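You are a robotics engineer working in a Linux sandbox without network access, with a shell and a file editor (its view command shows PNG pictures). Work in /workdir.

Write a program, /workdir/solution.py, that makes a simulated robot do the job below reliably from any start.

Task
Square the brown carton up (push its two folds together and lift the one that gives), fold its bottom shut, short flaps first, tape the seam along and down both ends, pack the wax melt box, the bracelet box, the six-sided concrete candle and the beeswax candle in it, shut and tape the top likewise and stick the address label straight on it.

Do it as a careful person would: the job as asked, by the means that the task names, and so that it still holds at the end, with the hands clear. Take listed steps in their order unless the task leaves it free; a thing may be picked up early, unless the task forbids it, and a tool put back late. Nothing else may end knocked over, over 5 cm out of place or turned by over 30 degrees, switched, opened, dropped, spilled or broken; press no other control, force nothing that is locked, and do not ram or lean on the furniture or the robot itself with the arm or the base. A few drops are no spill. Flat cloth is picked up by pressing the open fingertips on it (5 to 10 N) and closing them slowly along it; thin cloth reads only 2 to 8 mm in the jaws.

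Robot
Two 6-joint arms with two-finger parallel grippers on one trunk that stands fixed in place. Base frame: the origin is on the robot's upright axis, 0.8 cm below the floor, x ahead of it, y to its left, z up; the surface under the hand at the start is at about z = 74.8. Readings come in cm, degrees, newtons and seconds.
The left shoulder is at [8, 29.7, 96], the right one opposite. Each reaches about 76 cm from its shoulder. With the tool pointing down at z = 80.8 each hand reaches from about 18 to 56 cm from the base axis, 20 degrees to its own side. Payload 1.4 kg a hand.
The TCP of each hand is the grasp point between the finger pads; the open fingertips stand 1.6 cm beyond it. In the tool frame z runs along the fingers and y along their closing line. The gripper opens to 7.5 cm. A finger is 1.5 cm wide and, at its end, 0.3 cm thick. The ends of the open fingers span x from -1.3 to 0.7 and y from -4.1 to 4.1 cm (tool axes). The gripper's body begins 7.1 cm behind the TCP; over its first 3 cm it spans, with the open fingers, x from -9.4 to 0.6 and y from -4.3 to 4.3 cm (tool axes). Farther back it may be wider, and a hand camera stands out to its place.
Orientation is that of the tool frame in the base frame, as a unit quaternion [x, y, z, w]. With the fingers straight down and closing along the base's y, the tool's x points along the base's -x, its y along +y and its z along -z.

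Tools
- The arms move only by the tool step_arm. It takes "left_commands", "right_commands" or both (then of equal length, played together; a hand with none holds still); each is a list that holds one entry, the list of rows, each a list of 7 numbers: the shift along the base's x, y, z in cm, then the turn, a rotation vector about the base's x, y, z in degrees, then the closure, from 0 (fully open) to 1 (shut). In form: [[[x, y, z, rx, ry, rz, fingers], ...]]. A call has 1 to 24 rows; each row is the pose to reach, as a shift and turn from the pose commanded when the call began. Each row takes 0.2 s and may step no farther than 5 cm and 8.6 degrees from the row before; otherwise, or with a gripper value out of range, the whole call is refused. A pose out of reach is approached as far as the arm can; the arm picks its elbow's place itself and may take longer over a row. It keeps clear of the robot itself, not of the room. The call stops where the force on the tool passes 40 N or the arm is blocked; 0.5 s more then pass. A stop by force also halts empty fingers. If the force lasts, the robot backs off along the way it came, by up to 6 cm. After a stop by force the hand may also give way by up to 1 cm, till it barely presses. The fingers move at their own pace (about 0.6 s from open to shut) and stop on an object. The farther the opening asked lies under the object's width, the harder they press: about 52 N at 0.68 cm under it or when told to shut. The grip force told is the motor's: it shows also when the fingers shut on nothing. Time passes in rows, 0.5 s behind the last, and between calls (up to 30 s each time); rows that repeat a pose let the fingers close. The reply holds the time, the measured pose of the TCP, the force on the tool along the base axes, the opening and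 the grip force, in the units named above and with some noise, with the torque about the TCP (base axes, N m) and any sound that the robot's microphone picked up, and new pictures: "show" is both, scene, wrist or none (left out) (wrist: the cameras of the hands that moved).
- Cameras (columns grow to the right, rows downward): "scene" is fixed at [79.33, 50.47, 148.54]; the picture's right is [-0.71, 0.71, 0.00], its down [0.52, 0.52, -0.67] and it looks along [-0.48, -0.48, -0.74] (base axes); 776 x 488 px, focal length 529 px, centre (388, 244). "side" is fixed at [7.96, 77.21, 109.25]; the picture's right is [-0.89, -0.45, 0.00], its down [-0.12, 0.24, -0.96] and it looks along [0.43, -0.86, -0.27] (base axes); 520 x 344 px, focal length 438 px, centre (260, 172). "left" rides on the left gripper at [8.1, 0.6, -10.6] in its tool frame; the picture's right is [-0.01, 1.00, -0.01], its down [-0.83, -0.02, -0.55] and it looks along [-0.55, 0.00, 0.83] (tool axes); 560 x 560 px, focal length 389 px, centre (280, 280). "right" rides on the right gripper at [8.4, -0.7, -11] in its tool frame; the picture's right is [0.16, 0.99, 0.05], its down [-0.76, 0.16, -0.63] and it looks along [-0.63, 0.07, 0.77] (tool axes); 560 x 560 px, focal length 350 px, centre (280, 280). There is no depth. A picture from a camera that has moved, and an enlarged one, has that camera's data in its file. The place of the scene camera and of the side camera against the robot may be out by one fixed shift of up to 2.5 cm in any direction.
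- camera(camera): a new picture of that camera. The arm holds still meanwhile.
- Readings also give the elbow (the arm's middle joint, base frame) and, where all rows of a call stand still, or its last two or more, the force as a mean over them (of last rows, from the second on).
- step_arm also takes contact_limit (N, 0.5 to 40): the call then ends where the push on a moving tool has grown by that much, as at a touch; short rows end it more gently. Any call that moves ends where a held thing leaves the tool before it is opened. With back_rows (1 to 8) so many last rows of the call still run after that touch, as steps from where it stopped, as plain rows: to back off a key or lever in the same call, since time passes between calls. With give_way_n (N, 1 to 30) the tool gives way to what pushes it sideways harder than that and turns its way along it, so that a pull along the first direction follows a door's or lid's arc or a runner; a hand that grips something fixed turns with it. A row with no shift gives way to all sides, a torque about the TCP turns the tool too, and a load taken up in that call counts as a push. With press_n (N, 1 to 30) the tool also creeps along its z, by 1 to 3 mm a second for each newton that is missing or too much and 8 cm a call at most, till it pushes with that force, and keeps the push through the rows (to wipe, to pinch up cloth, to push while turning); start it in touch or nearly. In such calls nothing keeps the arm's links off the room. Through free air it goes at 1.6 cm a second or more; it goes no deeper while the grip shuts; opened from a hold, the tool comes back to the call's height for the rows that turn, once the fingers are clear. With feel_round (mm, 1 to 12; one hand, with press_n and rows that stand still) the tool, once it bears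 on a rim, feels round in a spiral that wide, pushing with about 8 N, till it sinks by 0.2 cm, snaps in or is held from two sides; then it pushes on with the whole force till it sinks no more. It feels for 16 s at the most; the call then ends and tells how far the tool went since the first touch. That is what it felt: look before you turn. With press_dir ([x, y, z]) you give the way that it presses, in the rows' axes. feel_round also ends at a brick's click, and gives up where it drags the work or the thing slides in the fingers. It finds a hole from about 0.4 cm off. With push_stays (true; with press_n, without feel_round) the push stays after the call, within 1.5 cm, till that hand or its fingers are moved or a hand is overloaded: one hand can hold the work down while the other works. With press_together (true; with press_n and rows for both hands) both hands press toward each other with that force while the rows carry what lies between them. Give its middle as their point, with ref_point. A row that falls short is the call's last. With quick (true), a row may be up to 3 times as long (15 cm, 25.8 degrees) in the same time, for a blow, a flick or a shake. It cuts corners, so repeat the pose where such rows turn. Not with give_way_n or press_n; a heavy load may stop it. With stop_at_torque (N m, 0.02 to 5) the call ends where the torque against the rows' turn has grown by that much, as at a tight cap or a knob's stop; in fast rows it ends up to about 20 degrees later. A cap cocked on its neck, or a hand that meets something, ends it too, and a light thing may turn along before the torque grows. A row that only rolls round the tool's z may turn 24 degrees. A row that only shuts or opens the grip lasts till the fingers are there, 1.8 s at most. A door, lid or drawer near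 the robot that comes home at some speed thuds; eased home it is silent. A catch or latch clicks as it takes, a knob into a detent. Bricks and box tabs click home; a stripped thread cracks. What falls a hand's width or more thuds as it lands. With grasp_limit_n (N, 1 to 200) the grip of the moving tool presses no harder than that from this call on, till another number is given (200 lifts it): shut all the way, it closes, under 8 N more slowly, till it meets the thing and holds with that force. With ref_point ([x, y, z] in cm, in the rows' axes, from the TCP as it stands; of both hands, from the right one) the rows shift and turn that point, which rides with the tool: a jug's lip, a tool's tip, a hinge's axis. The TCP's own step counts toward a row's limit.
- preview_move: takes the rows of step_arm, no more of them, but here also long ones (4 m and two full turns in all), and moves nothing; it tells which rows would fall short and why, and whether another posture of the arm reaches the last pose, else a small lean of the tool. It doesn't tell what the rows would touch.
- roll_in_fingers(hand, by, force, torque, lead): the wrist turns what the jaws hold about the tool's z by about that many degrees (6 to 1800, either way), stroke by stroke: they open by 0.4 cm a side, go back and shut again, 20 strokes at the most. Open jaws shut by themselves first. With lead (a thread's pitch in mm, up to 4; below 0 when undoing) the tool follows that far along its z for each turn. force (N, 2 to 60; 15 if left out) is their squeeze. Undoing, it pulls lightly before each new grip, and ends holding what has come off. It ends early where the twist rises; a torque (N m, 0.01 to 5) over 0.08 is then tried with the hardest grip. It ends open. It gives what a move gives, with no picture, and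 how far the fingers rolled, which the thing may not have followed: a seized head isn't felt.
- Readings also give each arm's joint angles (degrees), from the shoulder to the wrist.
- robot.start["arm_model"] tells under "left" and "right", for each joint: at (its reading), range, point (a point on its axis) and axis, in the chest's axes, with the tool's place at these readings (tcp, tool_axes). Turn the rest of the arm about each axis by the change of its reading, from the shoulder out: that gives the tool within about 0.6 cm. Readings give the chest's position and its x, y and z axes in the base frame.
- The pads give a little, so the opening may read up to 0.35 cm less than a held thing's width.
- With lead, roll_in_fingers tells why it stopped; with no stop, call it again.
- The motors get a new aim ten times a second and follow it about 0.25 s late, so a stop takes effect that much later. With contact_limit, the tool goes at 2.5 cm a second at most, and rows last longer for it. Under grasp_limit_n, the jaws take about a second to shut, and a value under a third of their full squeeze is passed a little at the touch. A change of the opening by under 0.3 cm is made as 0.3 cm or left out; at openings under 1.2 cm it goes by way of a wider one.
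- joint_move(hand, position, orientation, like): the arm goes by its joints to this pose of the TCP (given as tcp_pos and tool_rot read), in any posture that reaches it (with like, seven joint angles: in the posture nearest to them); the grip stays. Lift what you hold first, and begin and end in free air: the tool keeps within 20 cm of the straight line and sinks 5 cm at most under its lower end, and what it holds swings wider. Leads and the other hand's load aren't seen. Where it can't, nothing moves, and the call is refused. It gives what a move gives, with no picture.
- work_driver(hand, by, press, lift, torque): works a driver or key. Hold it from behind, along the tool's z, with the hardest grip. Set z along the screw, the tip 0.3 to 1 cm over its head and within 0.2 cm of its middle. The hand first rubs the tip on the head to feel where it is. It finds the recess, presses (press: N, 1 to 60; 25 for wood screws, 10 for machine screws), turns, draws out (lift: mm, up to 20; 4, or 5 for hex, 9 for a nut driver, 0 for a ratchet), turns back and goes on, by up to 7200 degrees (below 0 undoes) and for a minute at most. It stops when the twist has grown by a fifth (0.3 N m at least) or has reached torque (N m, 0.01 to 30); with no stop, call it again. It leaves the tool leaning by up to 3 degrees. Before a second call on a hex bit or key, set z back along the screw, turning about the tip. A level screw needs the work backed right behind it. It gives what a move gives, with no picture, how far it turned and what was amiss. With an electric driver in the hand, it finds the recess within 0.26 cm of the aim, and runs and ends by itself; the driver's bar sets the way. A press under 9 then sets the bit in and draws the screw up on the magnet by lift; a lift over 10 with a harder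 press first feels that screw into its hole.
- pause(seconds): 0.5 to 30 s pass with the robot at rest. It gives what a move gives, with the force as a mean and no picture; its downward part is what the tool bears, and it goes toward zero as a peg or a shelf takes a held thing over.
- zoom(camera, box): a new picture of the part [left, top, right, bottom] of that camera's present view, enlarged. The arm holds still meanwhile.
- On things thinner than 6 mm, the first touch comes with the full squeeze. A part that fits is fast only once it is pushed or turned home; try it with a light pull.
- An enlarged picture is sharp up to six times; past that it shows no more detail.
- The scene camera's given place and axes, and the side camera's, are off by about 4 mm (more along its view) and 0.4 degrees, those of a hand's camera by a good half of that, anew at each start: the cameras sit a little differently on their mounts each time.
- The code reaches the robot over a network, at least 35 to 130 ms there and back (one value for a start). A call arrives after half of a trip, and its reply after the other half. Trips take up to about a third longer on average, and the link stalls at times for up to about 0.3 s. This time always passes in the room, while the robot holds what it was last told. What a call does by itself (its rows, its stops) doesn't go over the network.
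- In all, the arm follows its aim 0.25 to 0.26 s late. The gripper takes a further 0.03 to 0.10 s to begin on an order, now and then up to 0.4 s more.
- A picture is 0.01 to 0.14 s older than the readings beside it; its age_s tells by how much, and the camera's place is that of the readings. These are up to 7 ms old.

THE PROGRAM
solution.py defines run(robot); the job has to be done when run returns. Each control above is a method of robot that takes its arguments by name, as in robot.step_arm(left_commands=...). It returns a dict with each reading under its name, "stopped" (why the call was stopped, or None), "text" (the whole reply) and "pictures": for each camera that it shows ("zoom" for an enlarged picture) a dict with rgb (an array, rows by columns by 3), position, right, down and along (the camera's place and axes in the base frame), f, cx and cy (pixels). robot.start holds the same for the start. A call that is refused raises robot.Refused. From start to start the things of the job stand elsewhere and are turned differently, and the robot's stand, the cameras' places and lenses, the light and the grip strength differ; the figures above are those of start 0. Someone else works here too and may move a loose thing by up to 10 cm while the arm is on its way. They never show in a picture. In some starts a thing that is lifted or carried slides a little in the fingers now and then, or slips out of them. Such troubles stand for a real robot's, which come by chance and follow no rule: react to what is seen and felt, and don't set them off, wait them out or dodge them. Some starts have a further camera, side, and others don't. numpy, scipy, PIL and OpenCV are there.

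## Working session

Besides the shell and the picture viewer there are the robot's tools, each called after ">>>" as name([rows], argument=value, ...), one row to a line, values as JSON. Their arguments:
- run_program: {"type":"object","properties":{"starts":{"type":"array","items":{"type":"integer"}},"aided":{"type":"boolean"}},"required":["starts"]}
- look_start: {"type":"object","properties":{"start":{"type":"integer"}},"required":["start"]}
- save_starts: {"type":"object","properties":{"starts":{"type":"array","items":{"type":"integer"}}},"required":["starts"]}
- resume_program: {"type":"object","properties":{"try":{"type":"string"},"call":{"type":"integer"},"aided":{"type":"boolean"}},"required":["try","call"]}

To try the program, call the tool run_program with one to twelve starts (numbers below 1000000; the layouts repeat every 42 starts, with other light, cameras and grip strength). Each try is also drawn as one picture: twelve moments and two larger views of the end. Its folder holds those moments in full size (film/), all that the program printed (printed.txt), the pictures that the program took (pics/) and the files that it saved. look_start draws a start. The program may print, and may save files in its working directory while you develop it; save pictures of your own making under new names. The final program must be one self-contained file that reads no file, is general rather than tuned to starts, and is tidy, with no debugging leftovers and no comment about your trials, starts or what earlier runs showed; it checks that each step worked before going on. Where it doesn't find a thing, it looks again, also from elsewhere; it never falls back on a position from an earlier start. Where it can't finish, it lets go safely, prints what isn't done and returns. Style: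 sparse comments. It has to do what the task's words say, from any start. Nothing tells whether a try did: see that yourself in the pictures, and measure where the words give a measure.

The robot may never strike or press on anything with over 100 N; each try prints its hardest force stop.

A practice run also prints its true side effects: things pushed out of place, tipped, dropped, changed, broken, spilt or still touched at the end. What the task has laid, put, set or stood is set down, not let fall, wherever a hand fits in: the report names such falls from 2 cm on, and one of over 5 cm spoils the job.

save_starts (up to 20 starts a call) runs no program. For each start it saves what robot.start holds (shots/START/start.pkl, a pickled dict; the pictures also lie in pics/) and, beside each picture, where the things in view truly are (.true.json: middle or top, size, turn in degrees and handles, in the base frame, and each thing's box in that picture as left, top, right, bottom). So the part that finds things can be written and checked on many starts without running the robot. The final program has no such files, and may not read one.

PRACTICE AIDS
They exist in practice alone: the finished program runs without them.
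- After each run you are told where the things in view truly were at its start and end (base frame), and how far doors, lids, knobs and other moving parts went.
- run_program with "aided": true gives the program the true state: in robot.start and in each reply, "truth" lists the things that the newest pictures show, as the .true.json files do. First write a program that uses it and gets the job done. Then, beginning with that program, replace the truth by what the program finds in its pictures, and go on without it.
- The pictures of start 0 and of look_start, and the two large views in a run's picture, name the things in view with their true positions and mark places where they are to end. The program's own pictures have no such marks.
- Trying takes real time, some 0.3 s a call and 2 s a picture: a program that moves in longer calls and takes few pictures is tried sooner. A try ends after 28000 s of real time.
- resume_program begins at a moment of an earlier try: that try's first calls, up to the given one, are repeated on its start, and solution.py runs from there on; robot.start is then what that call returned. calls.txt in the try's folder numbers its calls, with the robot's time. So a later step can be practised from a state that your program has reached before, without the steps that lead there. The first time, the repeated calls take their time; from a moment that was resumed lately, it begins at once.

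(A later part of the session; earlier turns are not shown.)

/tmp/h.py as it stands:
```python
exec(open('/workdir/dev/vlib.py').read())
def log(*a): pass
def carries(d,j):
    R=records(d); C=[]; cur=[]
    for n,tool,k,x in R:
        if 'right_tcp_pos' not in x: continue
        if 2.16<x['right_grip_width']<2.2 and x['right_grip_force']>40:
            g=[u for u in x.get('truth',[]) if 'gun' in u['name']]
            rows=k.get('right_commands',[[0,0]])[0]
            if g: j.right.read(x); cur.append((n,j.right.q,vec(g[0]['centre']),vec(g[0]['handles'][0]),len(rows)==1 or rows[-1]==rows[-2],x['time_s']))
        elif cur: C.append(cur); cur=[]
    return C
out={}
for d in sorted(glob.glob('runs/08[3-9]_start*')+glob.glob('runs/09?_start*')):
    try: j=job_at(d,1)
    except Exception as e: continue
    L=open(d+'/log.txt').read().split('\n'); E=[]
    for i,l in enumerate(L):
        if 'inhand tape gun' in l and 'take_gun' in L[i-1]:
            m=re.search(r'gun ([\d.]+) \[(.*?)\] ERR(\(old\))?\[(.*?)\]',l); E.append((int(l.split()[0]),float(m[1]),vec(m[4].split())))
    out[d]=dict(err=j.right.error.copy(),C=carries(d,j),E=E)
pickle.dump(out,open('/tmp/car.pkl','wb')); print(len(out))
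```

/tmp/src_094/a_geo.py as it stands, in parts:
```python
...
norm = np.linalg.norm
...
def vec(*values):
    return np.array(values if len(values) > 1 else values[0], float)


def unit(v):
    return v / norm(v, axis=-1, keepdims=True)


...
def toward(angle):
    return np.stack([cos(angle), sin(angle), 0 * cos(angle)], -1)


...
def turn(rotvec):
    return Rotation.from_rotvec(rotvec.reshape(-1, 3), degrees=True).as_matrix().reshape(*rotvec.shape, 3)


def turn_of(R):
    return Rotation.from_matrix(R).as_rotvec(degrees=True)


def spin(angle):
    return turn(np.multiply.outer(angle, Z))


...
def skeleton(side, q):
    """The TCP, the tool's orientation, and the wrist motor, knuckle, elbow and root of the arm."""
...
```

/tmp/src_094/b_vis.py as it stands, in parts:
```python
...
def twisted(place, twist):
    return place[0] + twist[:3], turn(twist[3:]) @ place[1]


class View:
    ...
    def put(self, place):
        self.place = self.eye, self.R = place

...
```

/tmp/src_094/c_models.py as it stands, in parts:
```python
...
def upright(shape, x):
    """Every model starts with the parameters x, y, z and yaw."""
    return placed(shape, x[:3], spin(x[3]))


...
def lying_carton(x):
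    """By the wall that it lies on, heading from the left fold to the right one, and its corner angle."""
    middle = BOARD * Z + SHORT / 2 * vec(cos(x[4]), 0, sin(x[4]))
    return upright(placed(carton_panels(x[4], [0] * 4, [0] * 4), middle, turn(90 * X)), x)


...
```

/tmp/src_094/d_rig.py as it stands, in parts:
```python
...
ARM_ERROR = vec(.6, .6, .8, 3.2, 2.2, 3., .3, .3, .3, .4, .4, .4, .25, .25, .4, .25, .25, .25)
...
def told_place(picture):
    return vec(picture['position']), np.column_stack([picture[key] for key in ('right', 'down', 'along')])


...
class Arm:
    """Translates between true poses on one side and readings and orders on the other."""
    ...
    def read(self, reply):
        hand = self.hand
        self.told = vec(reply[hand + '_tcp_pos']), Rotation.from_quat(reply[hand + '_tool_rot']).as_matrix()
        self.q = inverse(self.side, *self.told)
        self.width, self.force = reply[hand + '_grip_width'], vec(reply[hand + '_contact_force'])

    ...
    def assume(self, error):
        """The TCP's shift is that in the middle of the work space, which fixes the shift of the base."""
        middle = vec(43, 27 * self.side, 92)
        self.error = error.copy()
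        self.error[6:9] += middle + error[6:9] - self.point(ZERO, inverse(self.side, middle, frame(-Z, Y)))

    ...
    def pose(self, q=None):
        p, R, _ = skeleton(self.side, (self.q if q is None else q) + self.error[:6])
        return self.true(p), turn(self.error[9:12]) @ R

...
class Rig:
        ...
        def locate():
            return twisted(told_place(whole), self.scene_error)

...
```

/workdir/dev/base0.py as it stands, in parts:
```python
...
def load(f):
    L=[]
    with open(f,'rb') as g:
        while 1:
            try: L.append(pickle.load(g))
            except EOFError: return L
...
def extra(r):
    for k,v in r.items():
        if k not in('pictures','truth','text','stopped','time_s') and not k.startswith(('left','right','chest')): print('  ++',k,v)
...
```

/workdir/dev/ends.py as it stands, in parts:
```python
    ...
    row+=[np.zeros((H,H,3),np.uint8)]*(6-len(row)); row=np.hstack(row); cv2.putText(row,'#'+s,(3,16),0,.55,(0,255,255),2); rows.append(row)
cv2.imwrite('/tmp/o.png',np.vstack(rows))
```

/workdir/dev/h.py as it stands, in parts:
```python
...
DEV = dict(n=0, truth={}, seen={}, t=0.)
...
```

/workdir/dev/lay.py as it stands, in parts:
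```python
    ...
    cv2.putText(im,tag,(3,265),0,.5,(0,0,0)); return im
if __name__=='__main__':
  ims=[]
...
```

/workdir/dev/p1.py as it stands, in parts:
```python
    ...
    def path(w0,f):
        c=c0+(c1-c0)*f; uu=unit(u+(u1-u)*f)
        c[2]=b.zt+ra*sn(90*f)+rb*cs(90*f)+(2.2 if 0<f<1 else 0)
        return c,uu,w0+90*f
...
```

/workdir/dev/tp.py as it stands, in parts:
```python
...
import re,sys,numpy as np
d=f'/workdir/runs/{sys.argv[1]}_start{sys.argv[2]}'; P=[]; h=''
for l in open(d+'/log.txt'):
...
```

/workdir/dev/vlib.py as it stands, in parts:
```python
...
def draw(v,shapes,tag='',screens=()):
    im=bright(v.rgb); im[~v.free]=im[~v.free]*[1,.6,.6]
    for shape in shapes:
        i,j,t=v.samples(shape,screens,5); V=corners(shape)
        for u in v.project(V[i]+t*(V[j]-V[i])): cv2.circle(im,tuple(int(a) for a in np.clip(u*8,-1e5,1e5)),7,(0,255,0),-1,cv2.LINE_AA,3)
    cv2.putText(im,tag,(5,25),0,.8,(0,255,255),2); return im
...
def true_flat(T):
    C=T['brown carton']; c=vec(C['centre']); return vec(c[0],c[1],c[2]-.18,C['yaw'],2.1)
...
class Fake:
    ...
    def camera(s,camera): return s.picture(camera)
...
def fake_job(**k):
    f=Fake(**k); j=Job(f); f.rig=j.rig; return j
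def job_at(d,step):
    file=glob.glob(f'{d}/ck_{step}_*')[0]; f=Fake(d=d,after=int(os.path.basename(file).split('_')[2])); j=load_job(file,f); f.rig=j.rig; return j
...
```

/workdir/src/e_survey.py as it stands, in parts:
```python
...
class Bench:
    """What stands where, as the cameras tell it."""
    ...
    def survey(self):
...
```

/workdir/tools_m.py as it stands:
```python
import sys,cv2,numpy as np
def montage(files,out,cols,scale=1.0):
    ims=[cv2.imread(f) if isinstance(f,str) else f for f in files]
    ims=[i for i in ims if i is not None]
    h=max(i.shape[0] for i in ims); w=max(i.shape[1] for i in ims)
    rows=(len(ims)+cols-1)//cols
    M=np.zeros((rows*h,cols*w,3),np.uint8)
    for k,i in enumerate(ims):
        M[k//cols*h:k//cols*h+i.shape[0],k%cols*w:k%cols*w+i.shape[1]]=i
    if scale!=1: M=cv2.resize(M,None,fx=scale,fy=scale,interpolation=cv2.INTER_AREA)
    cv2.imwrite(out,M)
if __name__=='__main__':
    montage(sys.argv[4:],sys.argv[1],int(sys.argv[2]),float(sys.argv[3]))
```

```bash
cd /workdir && cat dev/h.py | cut -c1-260; cat dev/e1.py | head -30 | cut -c1-220; grep -l calibrate dev/*.py
```

```text
# ================================================================ dev harness
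import pickle, time, traceback, glob, os, sys
np.set_printoptions(precision=2, suppress=True, linewidth=220)
cv2.setNumThreads(1)
DEV = dict(n=0, truth={}, seen={}, t=0.)
def log(*a):
    if not a: return
    with open('log.txt', 'a') as f: print(f"{DEV['n']} {DEV['t']:.0f}s", *a, file=f)
def flaps():
    T = DEV['truth']; o = ''
    g = lambda n: '%.0f' % T['brown carton ' + n]['now'] if DEV['seen'].get('brown carton ' + n) == DEV['n'] else '-'
    if DEV['seen'].get('brown carton') == DEV['n']: c = T['brown carton']; o = f"C{c['centre']} y{c['yaw']:.0f} t{c['tilt']} "
    return o + 'w' + '/'.join(g(s + ' wall') for s in ('left', 'back')) + ''.join(' ' + k[0].upper() + ','.join(g(f'{s} {k} flap') for s in ('left', 'right', 'front', 'back')) for k in ('bottom', 'top'))
def miss(thing, x):
    n = {'concrete candle': 'six-sided concrete candle', 'tape gun': 'red tape gun', 'label': 'address label', 'carton': 'brown carton'}.get(thing.name, thing.name)
    t = DEV['truth'].get(n)
    if not t: return ''
    old = '' if DEV['seen'][n] == DEV['n'] else '(old)'
    c = vec(t['centre']); mine = corners(thing.model(x)[:1]).mean(0) if hasattr(thing, 'nominal') else x[:3]
    if thing.name == 'carton': mine = min((thing.model(x)[k].mean((0, 1)) for k in (0, 6)), key=lambda m: norm(m - c))
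    return f"ERR{old}{(mine - c).round(1)} {wrap(x[3] - t['yaw'], 30 if 'candle' in n else 90):.0f}" + (f" k{x[6] * thing.nominal[2] / t['size'][2]:.2f}" if hasattr(thing, 'nominal') else '')
def roller_state(j, grasp):
    if not DEV['truth']: return ()
    x = j.carton.x; S = spin(x[3]); o = x[:3] + (rim_height(x) + BOARD) * Z; G = j.right.pose()[1] @ grasp.R.T
    g = DEV['truth']['red tape gun']; hv = vec(g['handles'][0]) - g['centre']; p = 191 - np.degrees(np.arctan2(hv[2], -np.hypot(*hv[:2])))
    true = g['centre'] + spin(g['yaw']) @ turn(p * Y) @ turn(90 * X) @ ROLLER
    c = DEV['truth']['brown carton']; yaw = x[3] + wrap(c['yaw'] - x[3], 180); T = spin(yaw); w = vec(c['centre'])
    oc = w - np.sign((w - x[:3]) @ S[:, 1]) * 7.675 * T[:, 1] + (TALL / 2 + BOARD) * Z
    return ((j.right.point(PAD + (ROLLER - grasp.point) @ grasp.R) - o) @ S).round(1), round(-np.degrees(np.arcsin(G[2, 0]))), 'true', ((true - oc) @ T).round(1), round(p), round(g['yaw'] - yaw), g['tilt'], 'f', push_estimate(j.right, PAD + (ROLLER - grasp.poi
def push_estimate(arm, by, yaw):
    nudged = arm.q + np.degrees(1e-4) * np.eye(6); J = (arm.point(by, nudged) - arm.point(by)) * 1e4
    tq = (inverse(arm.side, *arm.order[:2]) - arm.q) * JOINT_STIFFNESS
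    if arm.weight: m = arm.load.mean(0); tq -= (arm.point(m, nudged) - arm.point(m))[:, 2] * 1e4 * arm.weight
    w = 1 / vec(150, 150, 150, 15, 15, 15)
    return (np.linalg.lstsq(J * w[:, None], tq * w, rcond=None)[0] @ spin(yaw)).round().astype(int)
class Recorder:
    def __init__(s, robot): s.r, s.start, s.Refused = robot, robot.start, robot.Refused
    def __getattr__(s, tool):
        def call(**k):
            r = getattr(s.r, tool)(**k); DEV['n'] += 1; DEV['t'] = r.get('time_s', DEV['t'])
            for t in r.get('truth', []): DEV['truth'][t['name']] = t; DEV['seen'][t['name']] = DEV['n']
            slim = {**r, 'pictures': {c: {a: b for a, b in p.items() if a != 'rgb'} for c, p in r.get('pictures', {}).items()}}
            with open('rec.pkl', 'ab') as f: pickle.dump((DEV['n'], tool, k, slim), f)
            return r
        return call
_move = Rig.move
def logged_move(self, paths, *a, **k):
    fr = [f for f in traceback.extract_stack() if f.name not in ('logged_move', 'travel', 'grip', 'go', 'play')]
    where = f'{fr[-1].name}:{fr[-1].lineno}'; h = len(self.heard)
    try: _move(self, paths, *a, **k)
    except Failed as e: where += f' !!STOP {e}'; raise
    finally:
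        (c1, r1), (c2, r2) = (arm.balls() for arm in self.arms); gap = (cdist(c1, c2) - r2 - r1[:, None]).min()
        log(' ', where, *[f"{arm.hand[0].upper()}{arm.point().round(1)} F{arm.force.round().astype(int)} w{arm.width:.2f} m{min(margin(inverse(arm.side, *o[:2])) for o in paths[arm]):.0f}" for arm in paths], f'gap{gap:.1f}' if gap < 3 else '', flaps(), self.he
Rig.move = logged_move
class Saver(pickle.Pickler):
    def persistent_id(s, o):
        if isinstance(o, Recorder): return 'robot'
        if callable(o) and globals().get(getattr(o, '__name__', '')) is o: return o.__name__
def load_job(file, robot):
    class Loader(pickle.Unpickler):
        def persistent_load(s, n): return robot if n == 'robot' else globals()[n]
    job, dev = Loader(open(file, 'rb')).load(); DEV.update(dev); job.rig.attempt = 0; job.carton.__class__ = Carton; [vars(a).setdefault(k, False) for a in job.rig.arms for k in ('idle', 'gripped')]; return job
def run(robot):
    robot = Recorder(robot); first = 0; t0 = robot.start['time_s']
    if t0 > 1:
        for file in sorted(glob.glob('/workdir/runs/*/ck_*.pkl'), key=os.path.getmtime, reverse=True):
            _, k, n, t, x = os.path.basename(file)[:-4].split('_')
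            if abs(float(t) - t0) < .3 and abs(float(x) - robot.start['left_tcp_pos'][0]) < .3: break
        else: raise SystemExit('no checkpoint at %s' % t0)
        job, first = load_job(file, robot), int(k)
    else: job = Job(robot); pickle.dump(robot.start, open('start.pkl', 'wb'))
    for k, (step, _) in list(enumerate(Job.STEPS))[first:LAST + 1]:
        log('==', k, step)
        try: job.do(step) if hasattr(job, 'do') else getattr(job, step)()
        except Exception as e:
            log(traceback.format_exc()); print('FAILED', k, step, repr(e)[:200]); job.give_up(); break
        job.rig.wait(.5)
        Saver(open(f"ck_{k + 1}_{DEV['n']}_{DEV['t']:.2f}_{job.left.told[0][0]:.2f}.pkl", 'wb')).dump((job, DEV))
    import resource
    print('cpu %.0f s, %.0f MB' % (time.process_time(), resource.getrusage(0).ru_maxrss / 1e3))
def run(robot):
    b=Bot(robot)
    T=b.truth
    print(list(T))
    g=A(T['red tape gun']['centre'])
    r=b.go(right=(g+[3,0,22],DOWN,0),hold=3,show='wrist'); print(r['text']); print({k:v for k,v in r.items() if k not in('text','pictures','truth')})
    b.rep()
    r=b.go(right=(g+[12,-3,12],DOWN,0),hold=3,show='wrist');b.rep()
    b.pic('right','gunzoom',[100,50,460,410])
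    b.zoom_at('scene',g,20,'gun_scene')
    b.zoom_at('scene',g+[10,-4,0],8,'gun_scene2')
    b.zoom_at('scene',b.pos('left')+[0,0,6],20,'hand_scene')
    b.zoom_at('side',b.pos('left')+[0,0,6],20,'hand_side')
    r=b.go(right=(g+[0,0,25],DOWN,0))
    r=b.go(left=([45,10,105],rot(Y,-35)@DOWN,0),hold=3,show='wrist');b.rep()
    b.pic('left','card',[100,0,460,360])
dev/gerr.py
```

```bash
cd /workdir && cat > dev/cal.py <<'E'
"""cal.py RUN START: replays the survey's calibration and draws the sightings"""
exec(open('/workdir/dev/vlib.py').read())
class Stop(Exception): pass
def replay(d):
    j=fake_job(d=d); S=[]
    orig=Bench.calibrate
    def cal(self,guess,views,sightings):
        x=orig(self,guess,views,sightings); S.append((guess,views,sightings,x,[a.error.copy() for a in self.rig.arms])); return x
    j.calibrate=lambda *a: cal(j,*a)
    def stop(*a): raise Stop
    j.find_table=stop
    try: j.survey()
    except Stop: pass
    return j,S
if __name__=='__main__':
    d=f'/workdir/runs/{sys.argv[1]}_start{sys.argv[2]}'
    j,S=replay(d)
    for s in S: print(s[4][0].round(1),'\n',s[4][1].round(1))
    guess,views,sightings,x,_=S[-1]; ims=[]
    for v,s in list(zip(views,sightings))[6:12]:
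        v.put(s.places[0]); ims.append(draw(v,[lying_carton(s.x)],'%.2f'%s.evidence))
        print(v.locate.__closure__[1].cell_contents.round())
    cv2.imwrite('/tmp/o.png',np.vstack([np.hstack(ims[:3]),np.hstack(ims[3:])]))
E
time python3 dev/cal.py 099 153
```

```text
0
0
3
5
7
10
12
14
16
18
18
21
23
25
28
30
32
34
36
41 calibrated [ 38.53   5.31  73.72 -97.01   2.1 ] 11 5.051433540598983 [ 1.5  1.1  1.4  2.5  1.5  2.6  1.9 10.   3.9  2.   4.7]
41 rev 0.2572526946988927 0.3750188974800325 [0.43 0.41 0.57 0.49 0.44 0.48 0.57 0.56 0.51 0.5  0.53 0.67 0.6 ]
41 calibrated [ 38.29   5.27  73.91 -97.74   2.1 ] 13 4.718761743854839 [1.2 0.9 1.3 1.2 1.5 2.4 1.6 2.1 2.4 3.  2.8 7.1 0.6]
[-0.2  0.1  0.4  1.8  0.3 -2.2  1.1 -0.1 -0.2  0.1 -0.1  0.1 -0.2  0.  -0.1 -0.  -0.   0. ] 
 [ 0.5  1.   1.9  7.1 -1.8 -1.8  3.8 -0.9  0.6  0.2  0.2  0.2 -0.1 -0.   0.7  0.1 -0.  -0. ]
[-0.   0.   0.1  2.2  0.4 -2.8  1.  -0.2 -0.2  0.  -0.   0.  -0.1  0.1 -0.1  0.  -0.1  0. ] 
 [ 0.4  0.5  0.2  9.9 -2.1 -1.2  4.2 -0.7 -0.3  0.1  0.5  0.2 -0.1  0.1  0.5 -0.1 -0.1 -0. ]
[12. 10. 92. 65. 63. 35.]
[ 56.  -6. 129.  26. 112. -69.]
[  69.   38.   82.   60.  130. -101.]
[ 48.  42.  59.  74. 107.  66.]
[ 32.  -3. 129.  23.  85.  99.]
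[  1.  44.  74.  71.  44. 104.]
real	0m13.467s
user	0m13.494s
sys	0m1.643s
```

View /tmp/o.png

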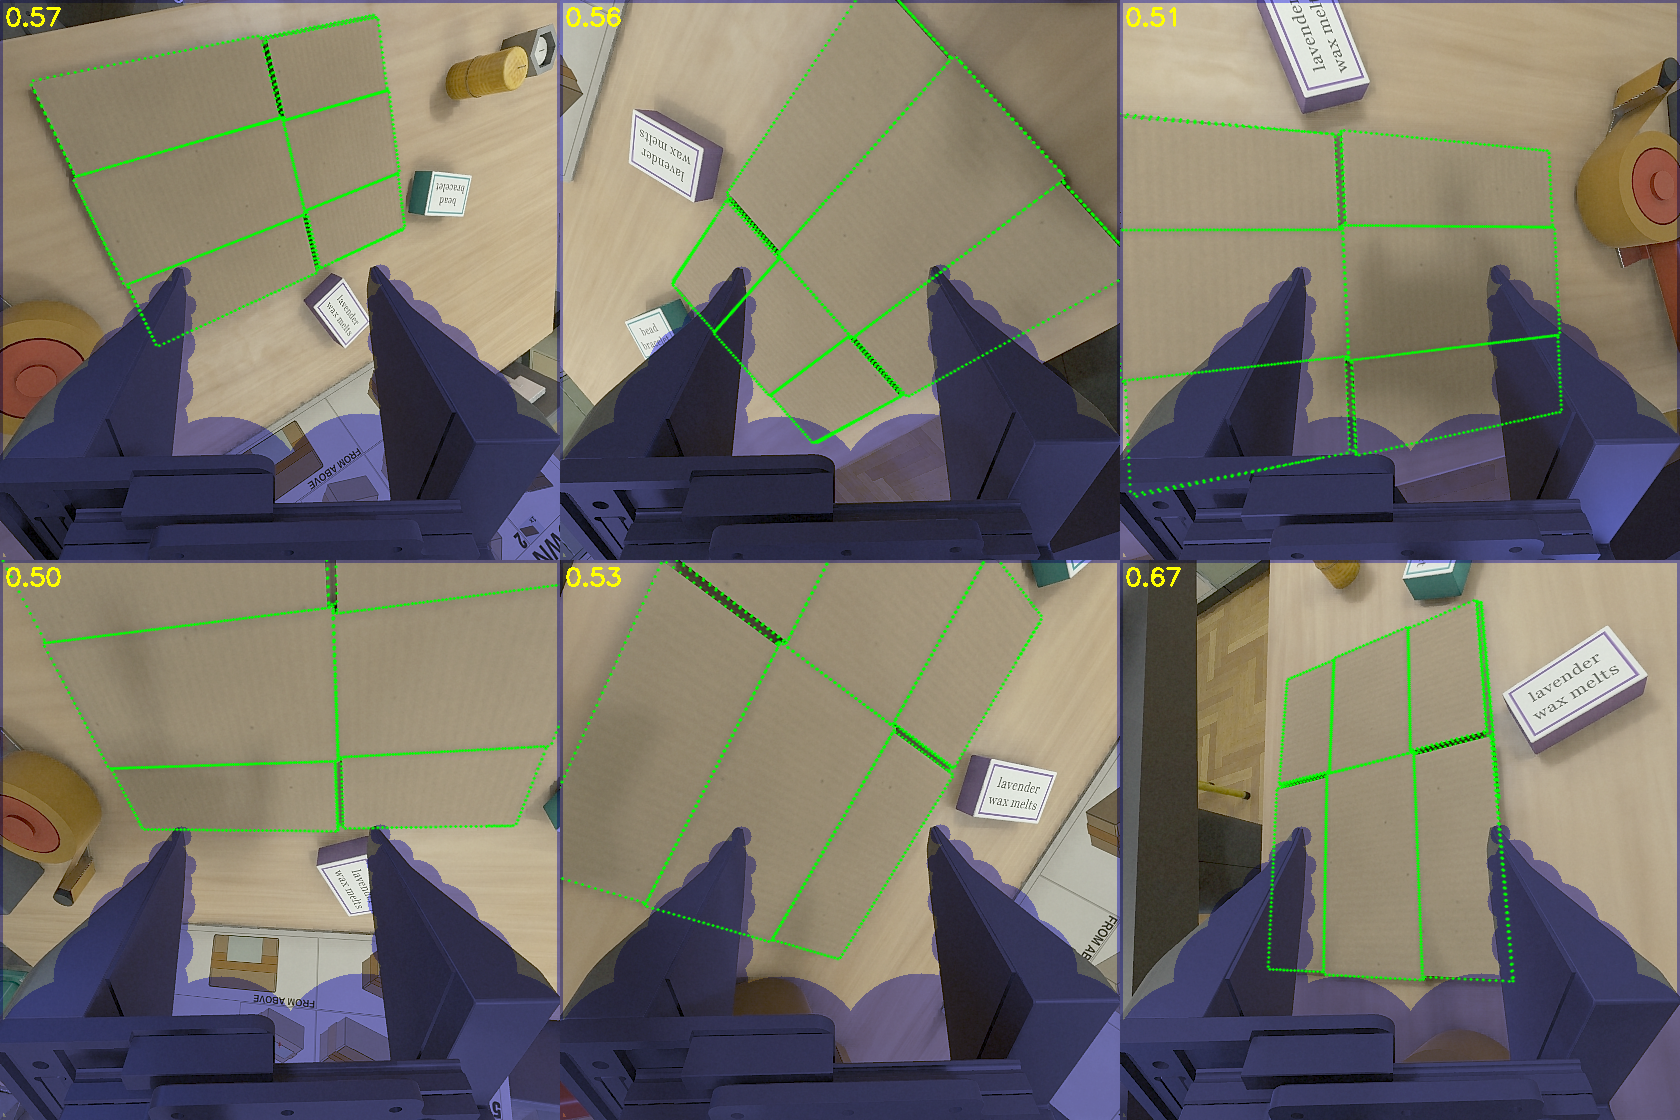

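```bash
cd /workdir && ls -d runs/09[0-9]_start* | while read d; do [ -f $d/start.pkl ] && [ -f $d/rec.pkl ] && echo $d; done > /tmp/cal_runs.txt; wc -l /tmp/cal_runs.txt; cat > dev/cal2.py <<'E'
import sys; part=int(sys.argv[1]); __name__='x'
exec(open('/workdir/dev/cal.py').read())
def log(*a): pass
os.makedirs('/tmp/cal',exist_ok=True)
for d in open('/tmp/cal_runs.txt').read().split()[part::2]:
    o='/tmp/cal/'+d.split('/')[-1]+'.pkl'
    if os.path.exists(o): continue
    try:
        j,S=replay('/workdir/'+d); guess,views,sightings,x,E=S[-1]
        pickle.dump(dict(x=x,E=E,true=true_flat(DEV['truth']),mount=[a.mount for a in j.rig.arms],scene=told_place(j.rig.scene_picture),
            q=[v.locate.__closure__[1].cell_contents for v in views[:12]],s=[(s.evidence,s.x,s.places[0]) for s in sightings]),open(o,'wb'))
    except Exception as e: print(d,repr(e))
E
(OMP_NUM_THREADS=1 python3 dev/cal2.py 0 & OMP_NUM_THREADS=1 python3 dev/cal2.py 1; wait); ls /tmp/cal | wc -l; cat src/a_geo.py | sed -n 85,148p
```

```text
49 /tmp/cal_runs.txt
97
# ---------------------------------------------------------------- arm model

TIP = 1.6 * Z
UPPER_ARM, FOREARM, FOREARM_BEND = 26.4, np.hypot(24.5, 6), np.degrees(np.arctan2(6, 24.5))
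JOINT_LOW, JOINT_HIGH = vec(-110, -42, 28, -85, 5, -115), vec(100, 115, 152, 85, 175, 115)
JOINT_STIFFNESS = vec(280, 200, 200, 14, 14, 11) * np.radians(100)


def shoulder(side):
    return vec(6, 30 * side, 96)


def inverse(side, p, R):
    """Joint angles for one or many poses; beyond the arm's reach the elbow's angle goes on falling."""
    x, y, z, _ = np.broadcast_arrays(R[..., 0], R[..., 1], R[..., 2], p)
    wrist = p - 4.4 * x - 16.63 * z - shoulder(side)
    swing = heading(wrist)
    out, across = toward(swing), toward(swing + 90)
    pitch = (np.degrees(np.arctan2(dot(z, out), z[..., 2])) + 45) % 360 - 45
    up = np.cross(sin(pitch)[..., None] * out + cos(pitch)[..., None] * Z, across)
    reach, rise = dot(wrist, out) - 2 - 7.4 * sin(pitch), wrist[..., 2] - 7.4 * cos(pitch)
    straight = (reach ** 2 + rise ** 2 - UPPER_ARM ** 2 - FOREARM ** 2) / (2 * UPPER_ARM * FOREARM)
    bend = np.degrees(np.arccos(np.clip(straight, -1, 1))) - 30 * np.maximum(straight - 1, 0)
    lift = np.degrees(np.arctan2(reach, rise) - np.arctan2(FOREARM * sin(bend), UPPER_ARM + FOREARM * cos(bend)))
    elbow = bend + FOREARM_BEND
    return np.stack([-side * swing, lift, elbow, pitch - lift - elbow,
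                     90 + side * np.degrees(np.arcsin(np.clip(dot(z, across), -1, 1))),
                     -side * np.degrees(np.arctan2(dot(y, up), -dot(x, up)))], -1)


def margin(q):
    """How many degrees the joints stay from their ends."""
    return np.minimum(q - JOINT_LOW, JOINT_HIGH - q).min(-1)


def skeleton(side, q):
    """The TCP, the tool's orientation, and the wrist motor, knuckle, elbow and root of the arm."""
    out, across = toward(-side * q[..., 0]), toward(90 - side * q[..., 0])
    lift, bend, flex, yaw, roll = (q[..., i, None] for i in range(1, 6))
    pitch, yaw, roll = lift + bend + flex, side * (yaw - 90), -side * roll

    def along(angle):
        return sin(angle) * out + cos(angle) * Z

    root = shoulder(side) + 2 * out
    elbow = root + UPPER_ARM * along(lift)
    knuckle = elbow + FOREARM * along(lift + bend - FOREARM_BEND)
    wrist, up = knuckle + 7.4 * along(pitch), along(pitch - 90)
    z, level = along(pitch) * cos(yaw) + across * sin(yaw), across * cos(yaw) - along(pitch) * sin(yaw)
    x, y = level * sin(roll) - up * cos(roll), level * cos(roll) + up * sin(roll)
    return wrist + 4.4 * x + 16.63 * z, np.stack([x, y, z], -1), (wrist + 4.5 * up, knuckle, elbow, root)


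def hand_balls(opening):
    """Spheres (x, y, z, radius) in the tool frame that cover the fingers, body and camera."""
    balls = [(x, side * (opening / 2 + r), z, r)
             for side in (-1, 1)
             for z, back, r in ((1.3, -1.1, .25), (0, -2.1, .5), (-1.5, -3, .75), (-3, -4.4, 1), (-4.6, -7, 1.15))
             for x in np.linspace(back, .6 - r, 2 + int(-back / 2))]
    balls += [(x, y, -6.7, 1.5) for x in (-8.4, -5.9, -3.4, -.9)
              for y in np.linspace(-1, 1, 4) * max(2.7, opening / 2 + 1.2)]
    balls += [(-4.4, 0, z, 2.9) for z in (-10, -13, -16, -19)]
    balls += [(x, 0, -12, .6) for x in (0, 2, 4, 6)] + [(8.5, 0, -11.5, 1.9)]
    return vec(balls)
```

```bash
cd /workdir && ls /tmp/cal | tr '\n' ' ' | cut -c1-600; cat > dev/cal3.py <<'E'
exec(open('/workdir/dev/vlib.py').read())
D={d.split('/')[-1]:pickle.load(open('/tmp/cal/'+d.split('/')[-1]+'.pkl','rb')) for d in open('/tmp/cal_runs.txt').read().split()}
def marks(x, place):
    points = upright([vec([-10, -12, 0], [-10, 12, 0], [25, 12, 0], [25, -12, 0], [7, 0, 15])], x)[0]
    return (points - place[0]) @ place[1]
def mkarm(side,mount):
    a=Arm.__new__(Arm); a.side=side; a.mount=mount; a.error=0*ARM_ERROR; return a
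def fitarm(c,k,extra=None,n=0,prior=None):
    a=mkarm(1-2*k,c['mount'][k]); Q=c['q'][6*k:6*k+6]; S=c['s'][6*k:6*k+6]; x=c['x']
    def res(s):
        a.assume(s[:18]*ARM_ERROR)
        return np.r_[s,vec([(marks(x,a.camera(q+(extra(q,s[18:]*prior,a) if n else 0)))-marks(sx,pl)).ravel() for q,(e,sx,pl) in zip(Q,S) if e>.35]).ravel()/.35]
    r=least_squares(res,np.zeros(18+n),ftol=1e-4); return r.x[:18]*ARM_ERROR,r.x[18:]*(prior if n else 1),norm(r.fun[18+n:]),2*r.cost
if __name__=='__main__':
  for name,c in D.items():
    for k in (0,1):
        e,_,r,cost=fitarm(c,k)
        if r>4.5 or abs(e[3])>6: print(name,k,'res %.1f cost %.0f'%(r,cost),e[:6].round(1))
E
python3 dev/cal3.py
```

```text
075_start2.pkl 075_start46.pkl 075_start48.pkl 075_start49.pkl 075_start5.pkl 075_start51.pkl 075_start55.pkl 075_start56.pkl 076_start42.pkl 076_start43.pkl 076_start44.pkl 076_start50.pkl 076_start52.pkl 080_start47.pkl 080_start53.pkl 080_start54.pkl 080_start57.pkl 080_start60.pkl 080_start61.pkl 081_start45.pkl 081_start58.pkl 081_start59.pkl 081_start62.pkl 081_start63.pkl 081_start64.pkl 081_start65.pkl 081_start84.pkl 081_start85.pkl 082_start24.pkl 082_start25.pkl 082_start28.pkl 082_start29.pkl 082_start30.pkl 082_start31.pkl 082_start86.pkl 082_start89.pkl 083_start26.pkl 083_start2
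090_start132 1 res 5.3 cost 34 [ 0.1 -0.3 -0.1  3.2  0.4  1. ]
090_start133 0 res 5.0 cost 30 [ 0.  -0.2  1.   1.7  0.9  0.6]
092_start147 0 res 6.5 cost 52 [ 0.2  0.2  0.1 -2.4  1.5 -4.6]
092_start147 1 res 5.3 cost 38 [ 0.9  0.9 -0.3  1.2  1.9  4.9]
092_start149 1 res 5.6 cost 40 [-0.1 -0.   0.  -1.  -1.4  1.1]
092_start153 1 res 10.2 cost 127 [ 0.4  0.9  0.5  9.4 -1.9 -1.3]
099_start153 1 res 10.3 cost 131 [ 0.3  0.9  0.4  9.4 -1.8 -1.3]
099_start176 1 res 5.7 cost 34 [-0.  -0.4 -0.2 -1.3 -0.6  0.5]
```

```bash
cd /workdir && cat > dev/cal4.py <<'E'
__name__='x'
exec(open('/workdir/dev/cal3.py').read())
MID=vec(20,20,90,45,90,0)
def grav(q,a):
    # gravity torque pattern per joint for a hand mass
    by=vec(-3,0,-10); n=q+np.degrees(1e-4)*np.eye(6)
    p=lambda q:(lambda P,R,_:P+R@by)(*skeleton(a.side,q))
    return -(p(n)-p(q))[:,2]*1e4/20
models={'none':(None,0,None)}
for i in range(6): models['gain%d'%i]=(lambda q,s,a,i=i:np.eye(6)[i]*s[0]*(q-MID)[i]/50,1,vec([5.]))
for i in range(1,6): models['grav%d'%i]=(lambda q,s,a,i=i:np.eye(6)[i]*s[0]*grav(q,a)[i],1,vec([5.]))
for name,k in (('099_start153',1),('092_start147',0),('092_start147',1),('092_start149',1),('099_start176',1),('090_start132',1)):
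    print(name,k)
    for m,args in models.items():
        e,s,r,cost=fitarm(D[name],k,*args); print('   ',m,'res %.1f cost %.0f'%(r,cost),e[:9].round(1),s.round(1))
E
python3 dev/cal4.py | head -40
```

```text
099_start153 1
    none res 10.3 cost 131 [ 0.3  0.9  0.4  9.4 -1.8 -1.3 -0.3 -0.3  0.3] []
    gain0 res 10.3 cost 126 [ 0.4  0.8  0.1  9.6 -1.9 -1.4 -0.3 -0.2  0.2] [-0.6]
    gain1 res 10.3 cost 127 [ 0.3  0.4  0.7  9.8 -1.8 -1.3 -0.4 -0.2  0.2] [0.6]
    gain2 res 10.1 cost 122 [ 0.3  0.4  1.2  9.3 -1.8 -1.3 -0.4 -0.1  0.1] [-0.5]
    gain3 res 9.7 cost 114 [ 0.2  0.6  1.7  8.3 -1.9 -1.5 -0.3 -0.2 -0. ] [1.2]
    gain4 res 9.2 cost 115 [ 0.1  1.   1.1  9.4 -2.  -1.6 -0.3 -0.2  0.6] [-1.4]
    gain5 res 10.3 cost 130 [ 0.3  0.9  0.5  9.4 -1.8 -1.3 -0.3 -0.3  0.3] [0.1]
    grav1 res 10.3 cost 129 [ 0.3  0.5  0.5  9.4 -1.8 -1.3 -0.3 -0.3  0.4] [0.2]
    grav2 res 10.1 cost 128 [ 0.5  0.8  0.9  9.7 -1.8 -1.1 -0.6 -0.3  0.1] [-0.5]
    grav3 res 9.2 cost 107 [ 0.3  0.6  1.6  9.1 -1.9 -1.5 -0.5 -0.2 -0. ] [-3.6]
    grav4 res 9.7 cost 122 [ 0.2  1.   1.   9.2 -1.9 -1.5 -0.3 -0.2  0.5] [3.7]
    grav5 res 10.3 cost 130 [ 0.3  0.9  0.5  9.4 -1.8 -1.3 -0.3 -0.3  0.3] [-1.1]
092_start147 0
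    none res 6.5 cost 52 [ 0.2  0.2  0.1 -2.4  1.5 -4.6  0.  -0.1 -0.2] []
    gain0 res 6.4 cost 52 [ 0.2  0.2  0.  -2.4  1.5 -4.6  0.  -0.2 -0.2] [-0.2]
    gain1 res 6.4 cost 52 [ 0.2  0.   0.2 -2.3  1.5 -4.6  0.  -0.2 -0.2] [0.2]
    gain2 res 6.2 cost 51 [ 0.2 -0.   0.6 -2.6  1.4 -4.6  0.1 -0.2 -0.3] [-0.2]
    gain3 res 6.3 cost 51 [ 0.2  0.2  0.5 -2.8  1.4 -4.6  0.1 -0.2 -0.3] [0.3]
    gain4 res 6.4 cost 52 [ 0.2  0.2  0.3 -2.4  1.5 -4.6  0.  -0.2 -0.2] [-0.3]
    gain5 res 6.4 cost 52 [ 0.2  0.2  0.1 -2.4  1.5 -4.6  0.  -0.1 -0.2] [0.]
    grav1 res 6.4 cost 52 [ 0.2 -0.   0.1 -2.4  1.5 -4.6  0.1 -0.2 -0.1] [0.2]
    grav2 res 6.4 cost 52 [ 0.2  0.2  0.2 -2.4  1.5 -4.5  0.  -0.1 -0.2] [-0.1]
    grav3 res 6.4 cost 52 [ 0.2  0.2  0.3 -2.5  1.4 -4.5  0.  -0.1 -0.2] [-0.5]
    grav4 res 6.4 cost 52 [ 0.2  0.2  0.2 -2.4  1.5 -4.6  0.  -0.1 -0.2] [0.6]
    grav5 res 6.4 cost 52 [ 0.2  0.2  0.1 -2.4  1.4 -4.6  0.  -0.1 -0.2] [2.6]
092_start147 1
    none res 5.3 cost 38 [ 0.9  0.9 -0.3  1.2  1.9  4.9  0.   0.1  0.1] []
    gain0 res 5.3 cost 38 [ 0.9  0.9 -0.3  1.2  1.8  4.9  0.   0.1  0.2] [0.1]
    gain1 res 5.2 cost 37 [ 0.9  0.6 -0.2  1.4  1.9  4.9  0.   0.2  0.1] [0.3]
    gain2 res 5.3 cost 37 [ 0.9  0.7 -0.1  1.2  1.9  4.9  0.   0.2  0.1] [-0.1]
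    gain3 res 5.3 cost 38 [ 0.9  0.9 -0.2  1.1  1.8  4.9  0.   0.1  0.1] [0.1]
    gain4 res 5.1 cost 36 [ 0.9  0.8 -0.6  1.2  1.9  4.9  0.   0.1  0.1] [0.4]
    gain5 res 5.3 cost 38 [ 0.9  0.9 -0.3  1.2  1.8  4.9  0.   0.1  0.1] [0.]
    grav1 res 5.1 cost 36 [ 0.9  0.4 -0.3  1.3  2.   4.8  0.1  0.1  0.3] [0.3]
    grav2 res 5.2 cost 38 [ 0.9  0.9 -0.2  1.3  1.8  5.  -0.   0.1  0.1] [-0.1]
    grav3 res 5.3 cost 38 [ 0.9  0.9 -0.4  1.2  1.9  4.9  0.   0.1  0.2] [0.1]
    grav4 res 5.1 cost 37 [ 0.9  0.8 -0.5  1.3  1.9  4.9  0.   0.1  0.1] [-1.2]
    grav5 res 5.2 cost 38 [ 0.9  0.9 -0.3  1.2  1.8  4.9  0.   0.1  0.1] [1.3]
092_start149 1
```

```bash
cd /workdir && cat > dev/cal5.py <<'E'
__name__='x'
exec(open('/workdir/dev/cal3.py').read())
def measured(c,k):
    a=mkarm(1-2*k,c['mount'][k]); x=c['x']; out=[]
    for q,(e,sx,pl) in zip(c['q'][6*k:6*k+6],c['s'][6*k:6*k+6]):
        S=spin(x[3]-sx[3]); eye=x[:3]+S@(pl[0]-sx[:3]); Rc=S@pl[1]
        R=Rc@a.mount[1].T; p=eye-R@a.mount[0]; p0,R0,_=skeleton(a.side,q)
        a.error=c['E'][k]; pm,Rm=a.pose(q)
        out.append((q,p-p0,pm-p0,turn_of(R@R0.T),turn_of(Rm@R0.T),e))
    return out
if len(sys.argv)>1:
  for o in measured(D[sys.argv[1]],int(sys.argv[2])): print(o[0].round(),'pitch %.0f'%o[0][1:4].sum(),'dp',o[1].round(1),'%.1f'%norm(o[1]),'model',o[2].round(1),'%.1f'%norm(o[2]),'dR',o[3].round(1),o[4].round(1))
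  A=vec([(norm(o[1]),norm(o[2]),o[1]@unit(o[2])) for c in D.values() for k in (0,1) for o in measured(c,k) if o[5]>.35])
  for lo in np.arange(0,4,.25):
    m=(A[:,1]>=lo)&(A[:,1]<lo+.25)
    if m.any(): print(lo,m.sum(),A[m].mean(0).round(2),A[m,0].max().round(2))
E
python3 dev/cal5.py 099_start153 1; python3 - <<'E'
exec(open('/workdir/dev/vlib.py').read())
for s in (153,155,171,172,173,174,175,176,177,178,180):
    j=job_at(f'/workdir/runs/099_start{s}',7); a=j.right; print(s,a.q.round(),a.error[:6].round(1),(a.pose()[0]-a.told[0]).round(1),norm(a.pose()[0]-a.told[0]).round(1))
E
```

```text
[12. 10. 92. 65. 63. 35.] pitch 168 dp [ 0.7 -0.5 -0.7] 1.1 model [ 0.3 -0.9 -0.4] 1.0 dR [-0.3 10.9  2. ] [-0.1 10.8  1.9]
[ 56.  -6. 129.  26. 112. -69.] pitch 149 dp [ 2.  -3.  -3.4] 5.0 model [ 1.7 -3.  -2.5] 4.3 dR [-7.9  8.6  2.7] [-8.3  7.9  2.5]
[  69.   38.   82.   60.  130. -101.] pitch 180 dp [ 3.  -3.5 -1.9] 5.0 model [ 2.4 -3.2 -1.4] 4.2 dR [-10.1   7.9   1.2] [-9.7  6.7  1.3]
[ 48.  42.  59.  74. 107.  66.] pitch 175 dp [ 0.3 -3.2 -1. ] 3.3 model [ 0.5 -3.4 -0.7] 3.5 dR [-6.7  9.4  1.9] [-6.7  9.4  1.7]
[ 32.  -3. 129.  23.  85.  99.] pitch 149 dp [ 1.  -2.  -2.9] 3.7 model [ 0.3 -2.  -2.6] 3.3 dR [-3.8 10.1  2.8] [-4.3 10.1  2.6]
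[  1.  44.  74.  71.  44. 104.] pitch 189 dp [-0.7 -0.3 -0.3] 0.8 model [ 1.3 -0.1 -0. ] 1.3 dR [2.4 8.9 0.3] [ 2.2 10.3  0.8]
0.0 63 [0.41 0.17 0.21] 0.98
0.25 150 [0.56 0.37 0.4 ] 1.47
0.5 134 [0.74 0.61 0.64] 1.25
0.75 110 [0.93 0.86 0.85] 1.79
1.0 48 [1.21 1.09 1.15] 1.86
1.25 34 [1.34 1.36 1.21] 1.89
1.5 26 [1.67 1.62 1.64] 2.4
1.75 7 [1.8  1.88 1.77] 2.3
2.0 8 [2.39 2.15 2.36] 2.75
3.25 4 [3.52 3.41 3.48] 3.74
153 [17. 37. 53. 44. 33. 66.] [ 0.4  0.5  0.2  9.9 -2.1 -1.2] [ 1.9 -0.8 -2. ] 2.9
155 [14. 40. 54. 50. 32. 67.] [-0.2  0.2  0.1  0.9 -1.6 -1.8] [ 0.1 -0.5  0.1] 0.5
171 [16. 32. 63. 47. 34. 69.] [-0.5  0.6  0.5 -1.4 -2.6 -0.4] [-0.2 -0.5  0.4] 0.7
172 [14. 36. 59. 48. 30. 65.] [ 0.1  0.5 -0.1  1.4 -0.2  0.3] [ 0.2  0.1 -0.5] 0.5
173 [15. 33. 60. 45. 31. 71.] [-0.1  0.2  0.3  3.8  0.2 -2.1] [ 1.1  0.  -1.2] 1.6
174 [15. 33. 60. 45. 32. 69.] [-0.   0.2  0.2  2.5  0.   0.7] [ 0.8 -0.1 -0.6] 1.0
175 [14. 37. 57. 55. 33. 67.] [-0.4  0.3 -0.2 -3.1 -2.8 -1.4] [-0.8 -0.5  0.8] 1.3
176 [12. 36. 56. 55. 32. 65.] [-0.1 -0.3 -0.1 -1.5 -0.6  0.6] [-0.5 -0.3  0.6] 0.9
177 [15. 36. 56. 50. 31. 69.] [-0.3  0.8  0.5  1.9 -0.6 -3.2] [ 0.7 -0.1 -0.7] 1.0
178 [13. 38. 56. 52. 29. 67.] [ 0.   0.2  0.4 -1.2  1.5 -1.5] [-0.   0.5 -0.3] 0.6
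180 [16. 34. 61. 45. 32. 69.] [-0.1 -0.2  0.4  1.4  0.   1. ] [ 0.5 -0.2 -0.3] 0.6
```

```bash
cd /workdir && cat > dev/cal6.py <<'E'
__name__='x'
exec(open('/workdir/dev/cal3.py').read())
BASE=ARM_ERROR.copy()
for name,idx in dict(none=[],j123=[0,1,2],j456=[3,4,5],tcp=[6,7,8],tilt=[9,10,11],cam=[12,13,14],camturn=[15,16,17],both=[6,7,8,12,13,14],all=list(range(18))).items():
    ARM_ERROR=BASE.copy(); ARM_ERROR[idx]*=8
    e,s,r,cost=fitarm(D['099_start153'],1); print(name,'res %.1f cost %.0f'%(r,cost),e.round(1))
E
python3 dev/cal6.py
```

```text
none res 10.3 cost 131 [ 0.3  0.9  0.4  9.4 -1.8 -1.3 -0.3 -0.3  0.3  0.4  0.6  0.2 -0.2  0.1  0.8 -0.1 -0.1 -0. ]
j123 res 10.3 cost 126 [ 0.6  1.6  0.5  8.9 -1.8 -1.2 -0.2 -0.3  0.2  0.5  0.4  0.  -0.2  0.1  0.8 -0.1 -0.1 -0. ]
j456 res 10.3 cost 121 [ 0.3  0.8  0.2  9.8 -1.8 -1.3 -0.3 -0.3  0.3  0.4  0.6  0.2 -0.2  0.1  0.8 -0.1 -0.1 -0. ]
tcp res 10.2 cost 126 [ 0.2  0.8  0.3  9.4 -1.8 -1.5 -0.5 -0.4  0.5  0.4  0.6  0.1 -0.2  0.1  1.  -0.1 -0.  -0. ]
tilt res 10.2 cost 125 [ 0.   0.7  0.5  9.3 -1.7 -1.4 -0.3 -0.4  0.3  0.5  1.1  0.4 -0.2  0.1  0.9 -0.1 -0.1 -0. ]
cam res 10.2 cost 125 [ 0.3  0.9  0.4  9.4 -1.8 -1.3 -0.4 -0.3  0.4  0.4  0.7  0.2 -0.3  0.1  1.  -0.1 -0.  -0. ]
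camturn res 10.3 cost 130 [ 0.4  0.9  0.4  9.4 -1.8 -0.8 -0.3 -0.3  0.3  0.4  0.6  0.2 -0.2 -0.   0.8 -0.2 -0.1 -0.5]
both res 10.1 cost 118 [ 0.1  0.8  0.2  9.4 -1.8 -1.6 -0.6 -0.5  0.7  0.3  0.7  0.1 -0.3  0.1  1.2 -0.  -0.  -0. ]
all res 9.9 cost 99 [-0.   1.3 -0.5  9.8 -1.6 -1.8 -0.5 -0.6  0.5  0.7  1.1 -0.  -0.2  0.1  1.2 -0.1 -0.1 -0.1]
```

```bash
cd /workdir && cat > dev/cal7.py <<'E'
__name__='x'
exec(open('/workdir/dev/cal3.py').read())
def frames(side,q):
    out, across = toward(-side * q[0]), toward(90 - side * q[0]); F=[np.c_[out,across,Z]]
    for a in np.cumsum(q[1:4]): F.append(turn(a*across)@F[0])
    R=skeleton(side,q*vec(1,1,1,1,1,0))[1]; return F+[R]
def fit2(c,k,extra,n,prior):
    a=mkarm(1-2*k,c['mount'][k]); Q=c['q'][6*k:6*k+6]; S=c['s'][6*k:6*k+6]; x=c['x']; FF=[frames(a.side,q) for q in Q]
    def res(s):
        a.assume(s[:18]*ARM_ERROR); o=[]
        for q,F,(e,sx,pl) in zip(Q,FF,S):
            if e>.35: o.append((marks(x,twisted(a.camera(q),extra(q,F,s[18:]*prior)))-marks(sx,pl)).ravel())
        return np.r_[s,vec(o).ravel()/.35]
    r=least_squares(res,np.zeros(18+n),ftol=1e-4); return r.x[:18]*ARM_ERROR,r.x[18:]*prior,norm(r.fun[18+n:]),2*r.cost
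if len(sys.argv)>1:
  ARM_ERROR[6:9]*=8
  for i in range(5):
    e,s,r,cost=fit2(D['099_start153'],1,lambda q,F,s:np.r_[F[i]@s,0,0,0],3,3.); print('shift',i,'res %.1f cost %.0f'%(r,cost),e.round(1),s.round(1))
    e,s,r,cost=fit2(D['099_start153'],1,lambda q,F,s:np.r_[0,0,0,F[i]@s],3,3.); print('turn',i,'res %.1f cost %.0f'%(r,cost),e.round(1),s.round(1))
  for i in range(6):
    c=dict(D['099_start153']); c['s']=[(0*e if n==6+i else e,*r) for n,(e,*r) in enumerate(c['s'])]
    e,s,r,cost=fitarm(c,1); print('drop',i,'res %.1f cost %.0f'%(r,cost),e.round(1))
E
python3 dev/cal7.py 1
```

```text
shift 0 res 8.3 cost 93 [ 0.1  0.7  0.5  9.1 -2.4 -1.6 -1.3  0.5  0.3  0.   0.5  0.  -0.2  0.3  1.1 -0.1 -0.1 -0.1] [ 0.1 -1.3  0.4]
turn 0 res 9.2 cost 107 [-0.3  0.8  0.2  8.5 -2.4 -1.5 -0.4 -0.4  0.4  0.4  0.7 -0.1 -0.2  0.   1.1 -0.1 -0.1 -0. ] [-0.7  1.1  0.8]
shift 1 res 5.7 cost 51 [ 0.1  0.9  1.6  7.8 -2.5 -1.5 -0.6  1.1  1.1 -0.1  0.5  0.1  0.   0.3 -0.  -0.1 -0.1 -0.1] [-0.1 -1.5 -1.7]
turn 1 res 8.3 cost 96 [-0.5  0.8  0.1  9.2 -2.7 -1.5 -0.8 -0.3  0.5  0.4  0.7 -0.2 -0.2  0.   1.1 -0.2 -0.1 -0. ] [-1.4  0.4  0.7]
shift 2 res 8.0 cost 91 [ 0.1  0.8  0.6  8.9 -2.3 -1.6 -1.6  0.2  1.1  0.   0.6  0.  -0.2  0.3  1.3 -0.1 -0.1 -0.1] [ 0.  -1.3  0.5]
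turn 2 res 9.3 cost 110 [-0.1  0.8  0.2  8.4 -2.4 -1.5 -0.4 -0.3  0.3  0.5  0.7 -0.1 -0.2  0.   1.1 -0.2 -0.  -0. ] [-0.1  1.2 -0.9]
shift 3 res 6.5 cost 59 [ 0.   0.8  1.4  8.1 -2.4 -1.8 -0.3  0.9  1.5 -0.   0.6  0.  -0.   0.2 -0.1 -0.1 -0.1 -0.1] [ 1.2 -1.   1.8]
turn 3 res 8.6 cost 99 [-0.4  0.8  0.2  8.7 -2.7 -1.5 -0.6 -0.3  0.4  0.4  0.8 -0.2 -0.2  0.   1.1 -0.2 -0.1 -0. ] [ 0.9  0.8 -1.2]
shift 4 res 9.6 cost 112 [ 0.1  1.3 -0.1  8.9 -2.1 -1.6  0.1  0.1  0.4 -0.1  0.7  0.  -0.2  0.1 -0.2 -0.  -0.1 -0. ] [ 1.  -0.2  0.9]
turn 4 res 9.3 cost 113 [ 0.1  0.8  0.4  8.9 -2.6 -1.4 -0.5 -0.1  0.4  0.7  0.8  0.1 -0.2  0.   1.1 -0.1 -0.1 -0. ] [ 1.2  0.5 -0.5]
drop 0 res 9.7 cost 117 [ 0.1  0.5  0.  10.  -1.6 -1.5 -0.7 -0.4  0.4  0.4  0.6  0.1 -0.2  0.1  1.  -0.1  0.  -0. ]
drop 1 res 9.0 cost 106 [ 0.   1.3  0.2  8.7 -1.7 -1.7 -0.6 -0.5  0.7  0.3  0.7  0.  -0.3  0.1  1.1 -0.   0.  -0. ]
drop 2 res 9.3 cost 108 [ 0.4  0.6  0.2  9.6 -1.7 -1.1 -0.6 -0.4  0.5  0.3  0.5  0.2 -0.4  0.2  0.9 -0.   0.  -0. ]
drop 3 res 8.8 cost 104 [ 0.1  0.7  0.3  9.6 -1.8 -1.7 -0.5 -0.5  0.7  0.5  0.6  0.  -0.4  0.   1.2 -0.1 -0.1 -0. ]
drop 4 res 9.0 cost 100 [-0.   0.7  1.7  8.4 -1.9 -1.8 -0.6 -0.3  0.2  0.3  0.5 -0.  -0.2 -0.1  0.7 -0.  -0.2  0. ]
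drop 5 res 4.3 cost 34 [ 0.2  0.1 -0.5 10.9 -2.7 -1.4  0.2 -0.2 -0.1 -0.2  0.4  0.1  0.1  0.2  0.1  0.  -0.  -0.1]
```

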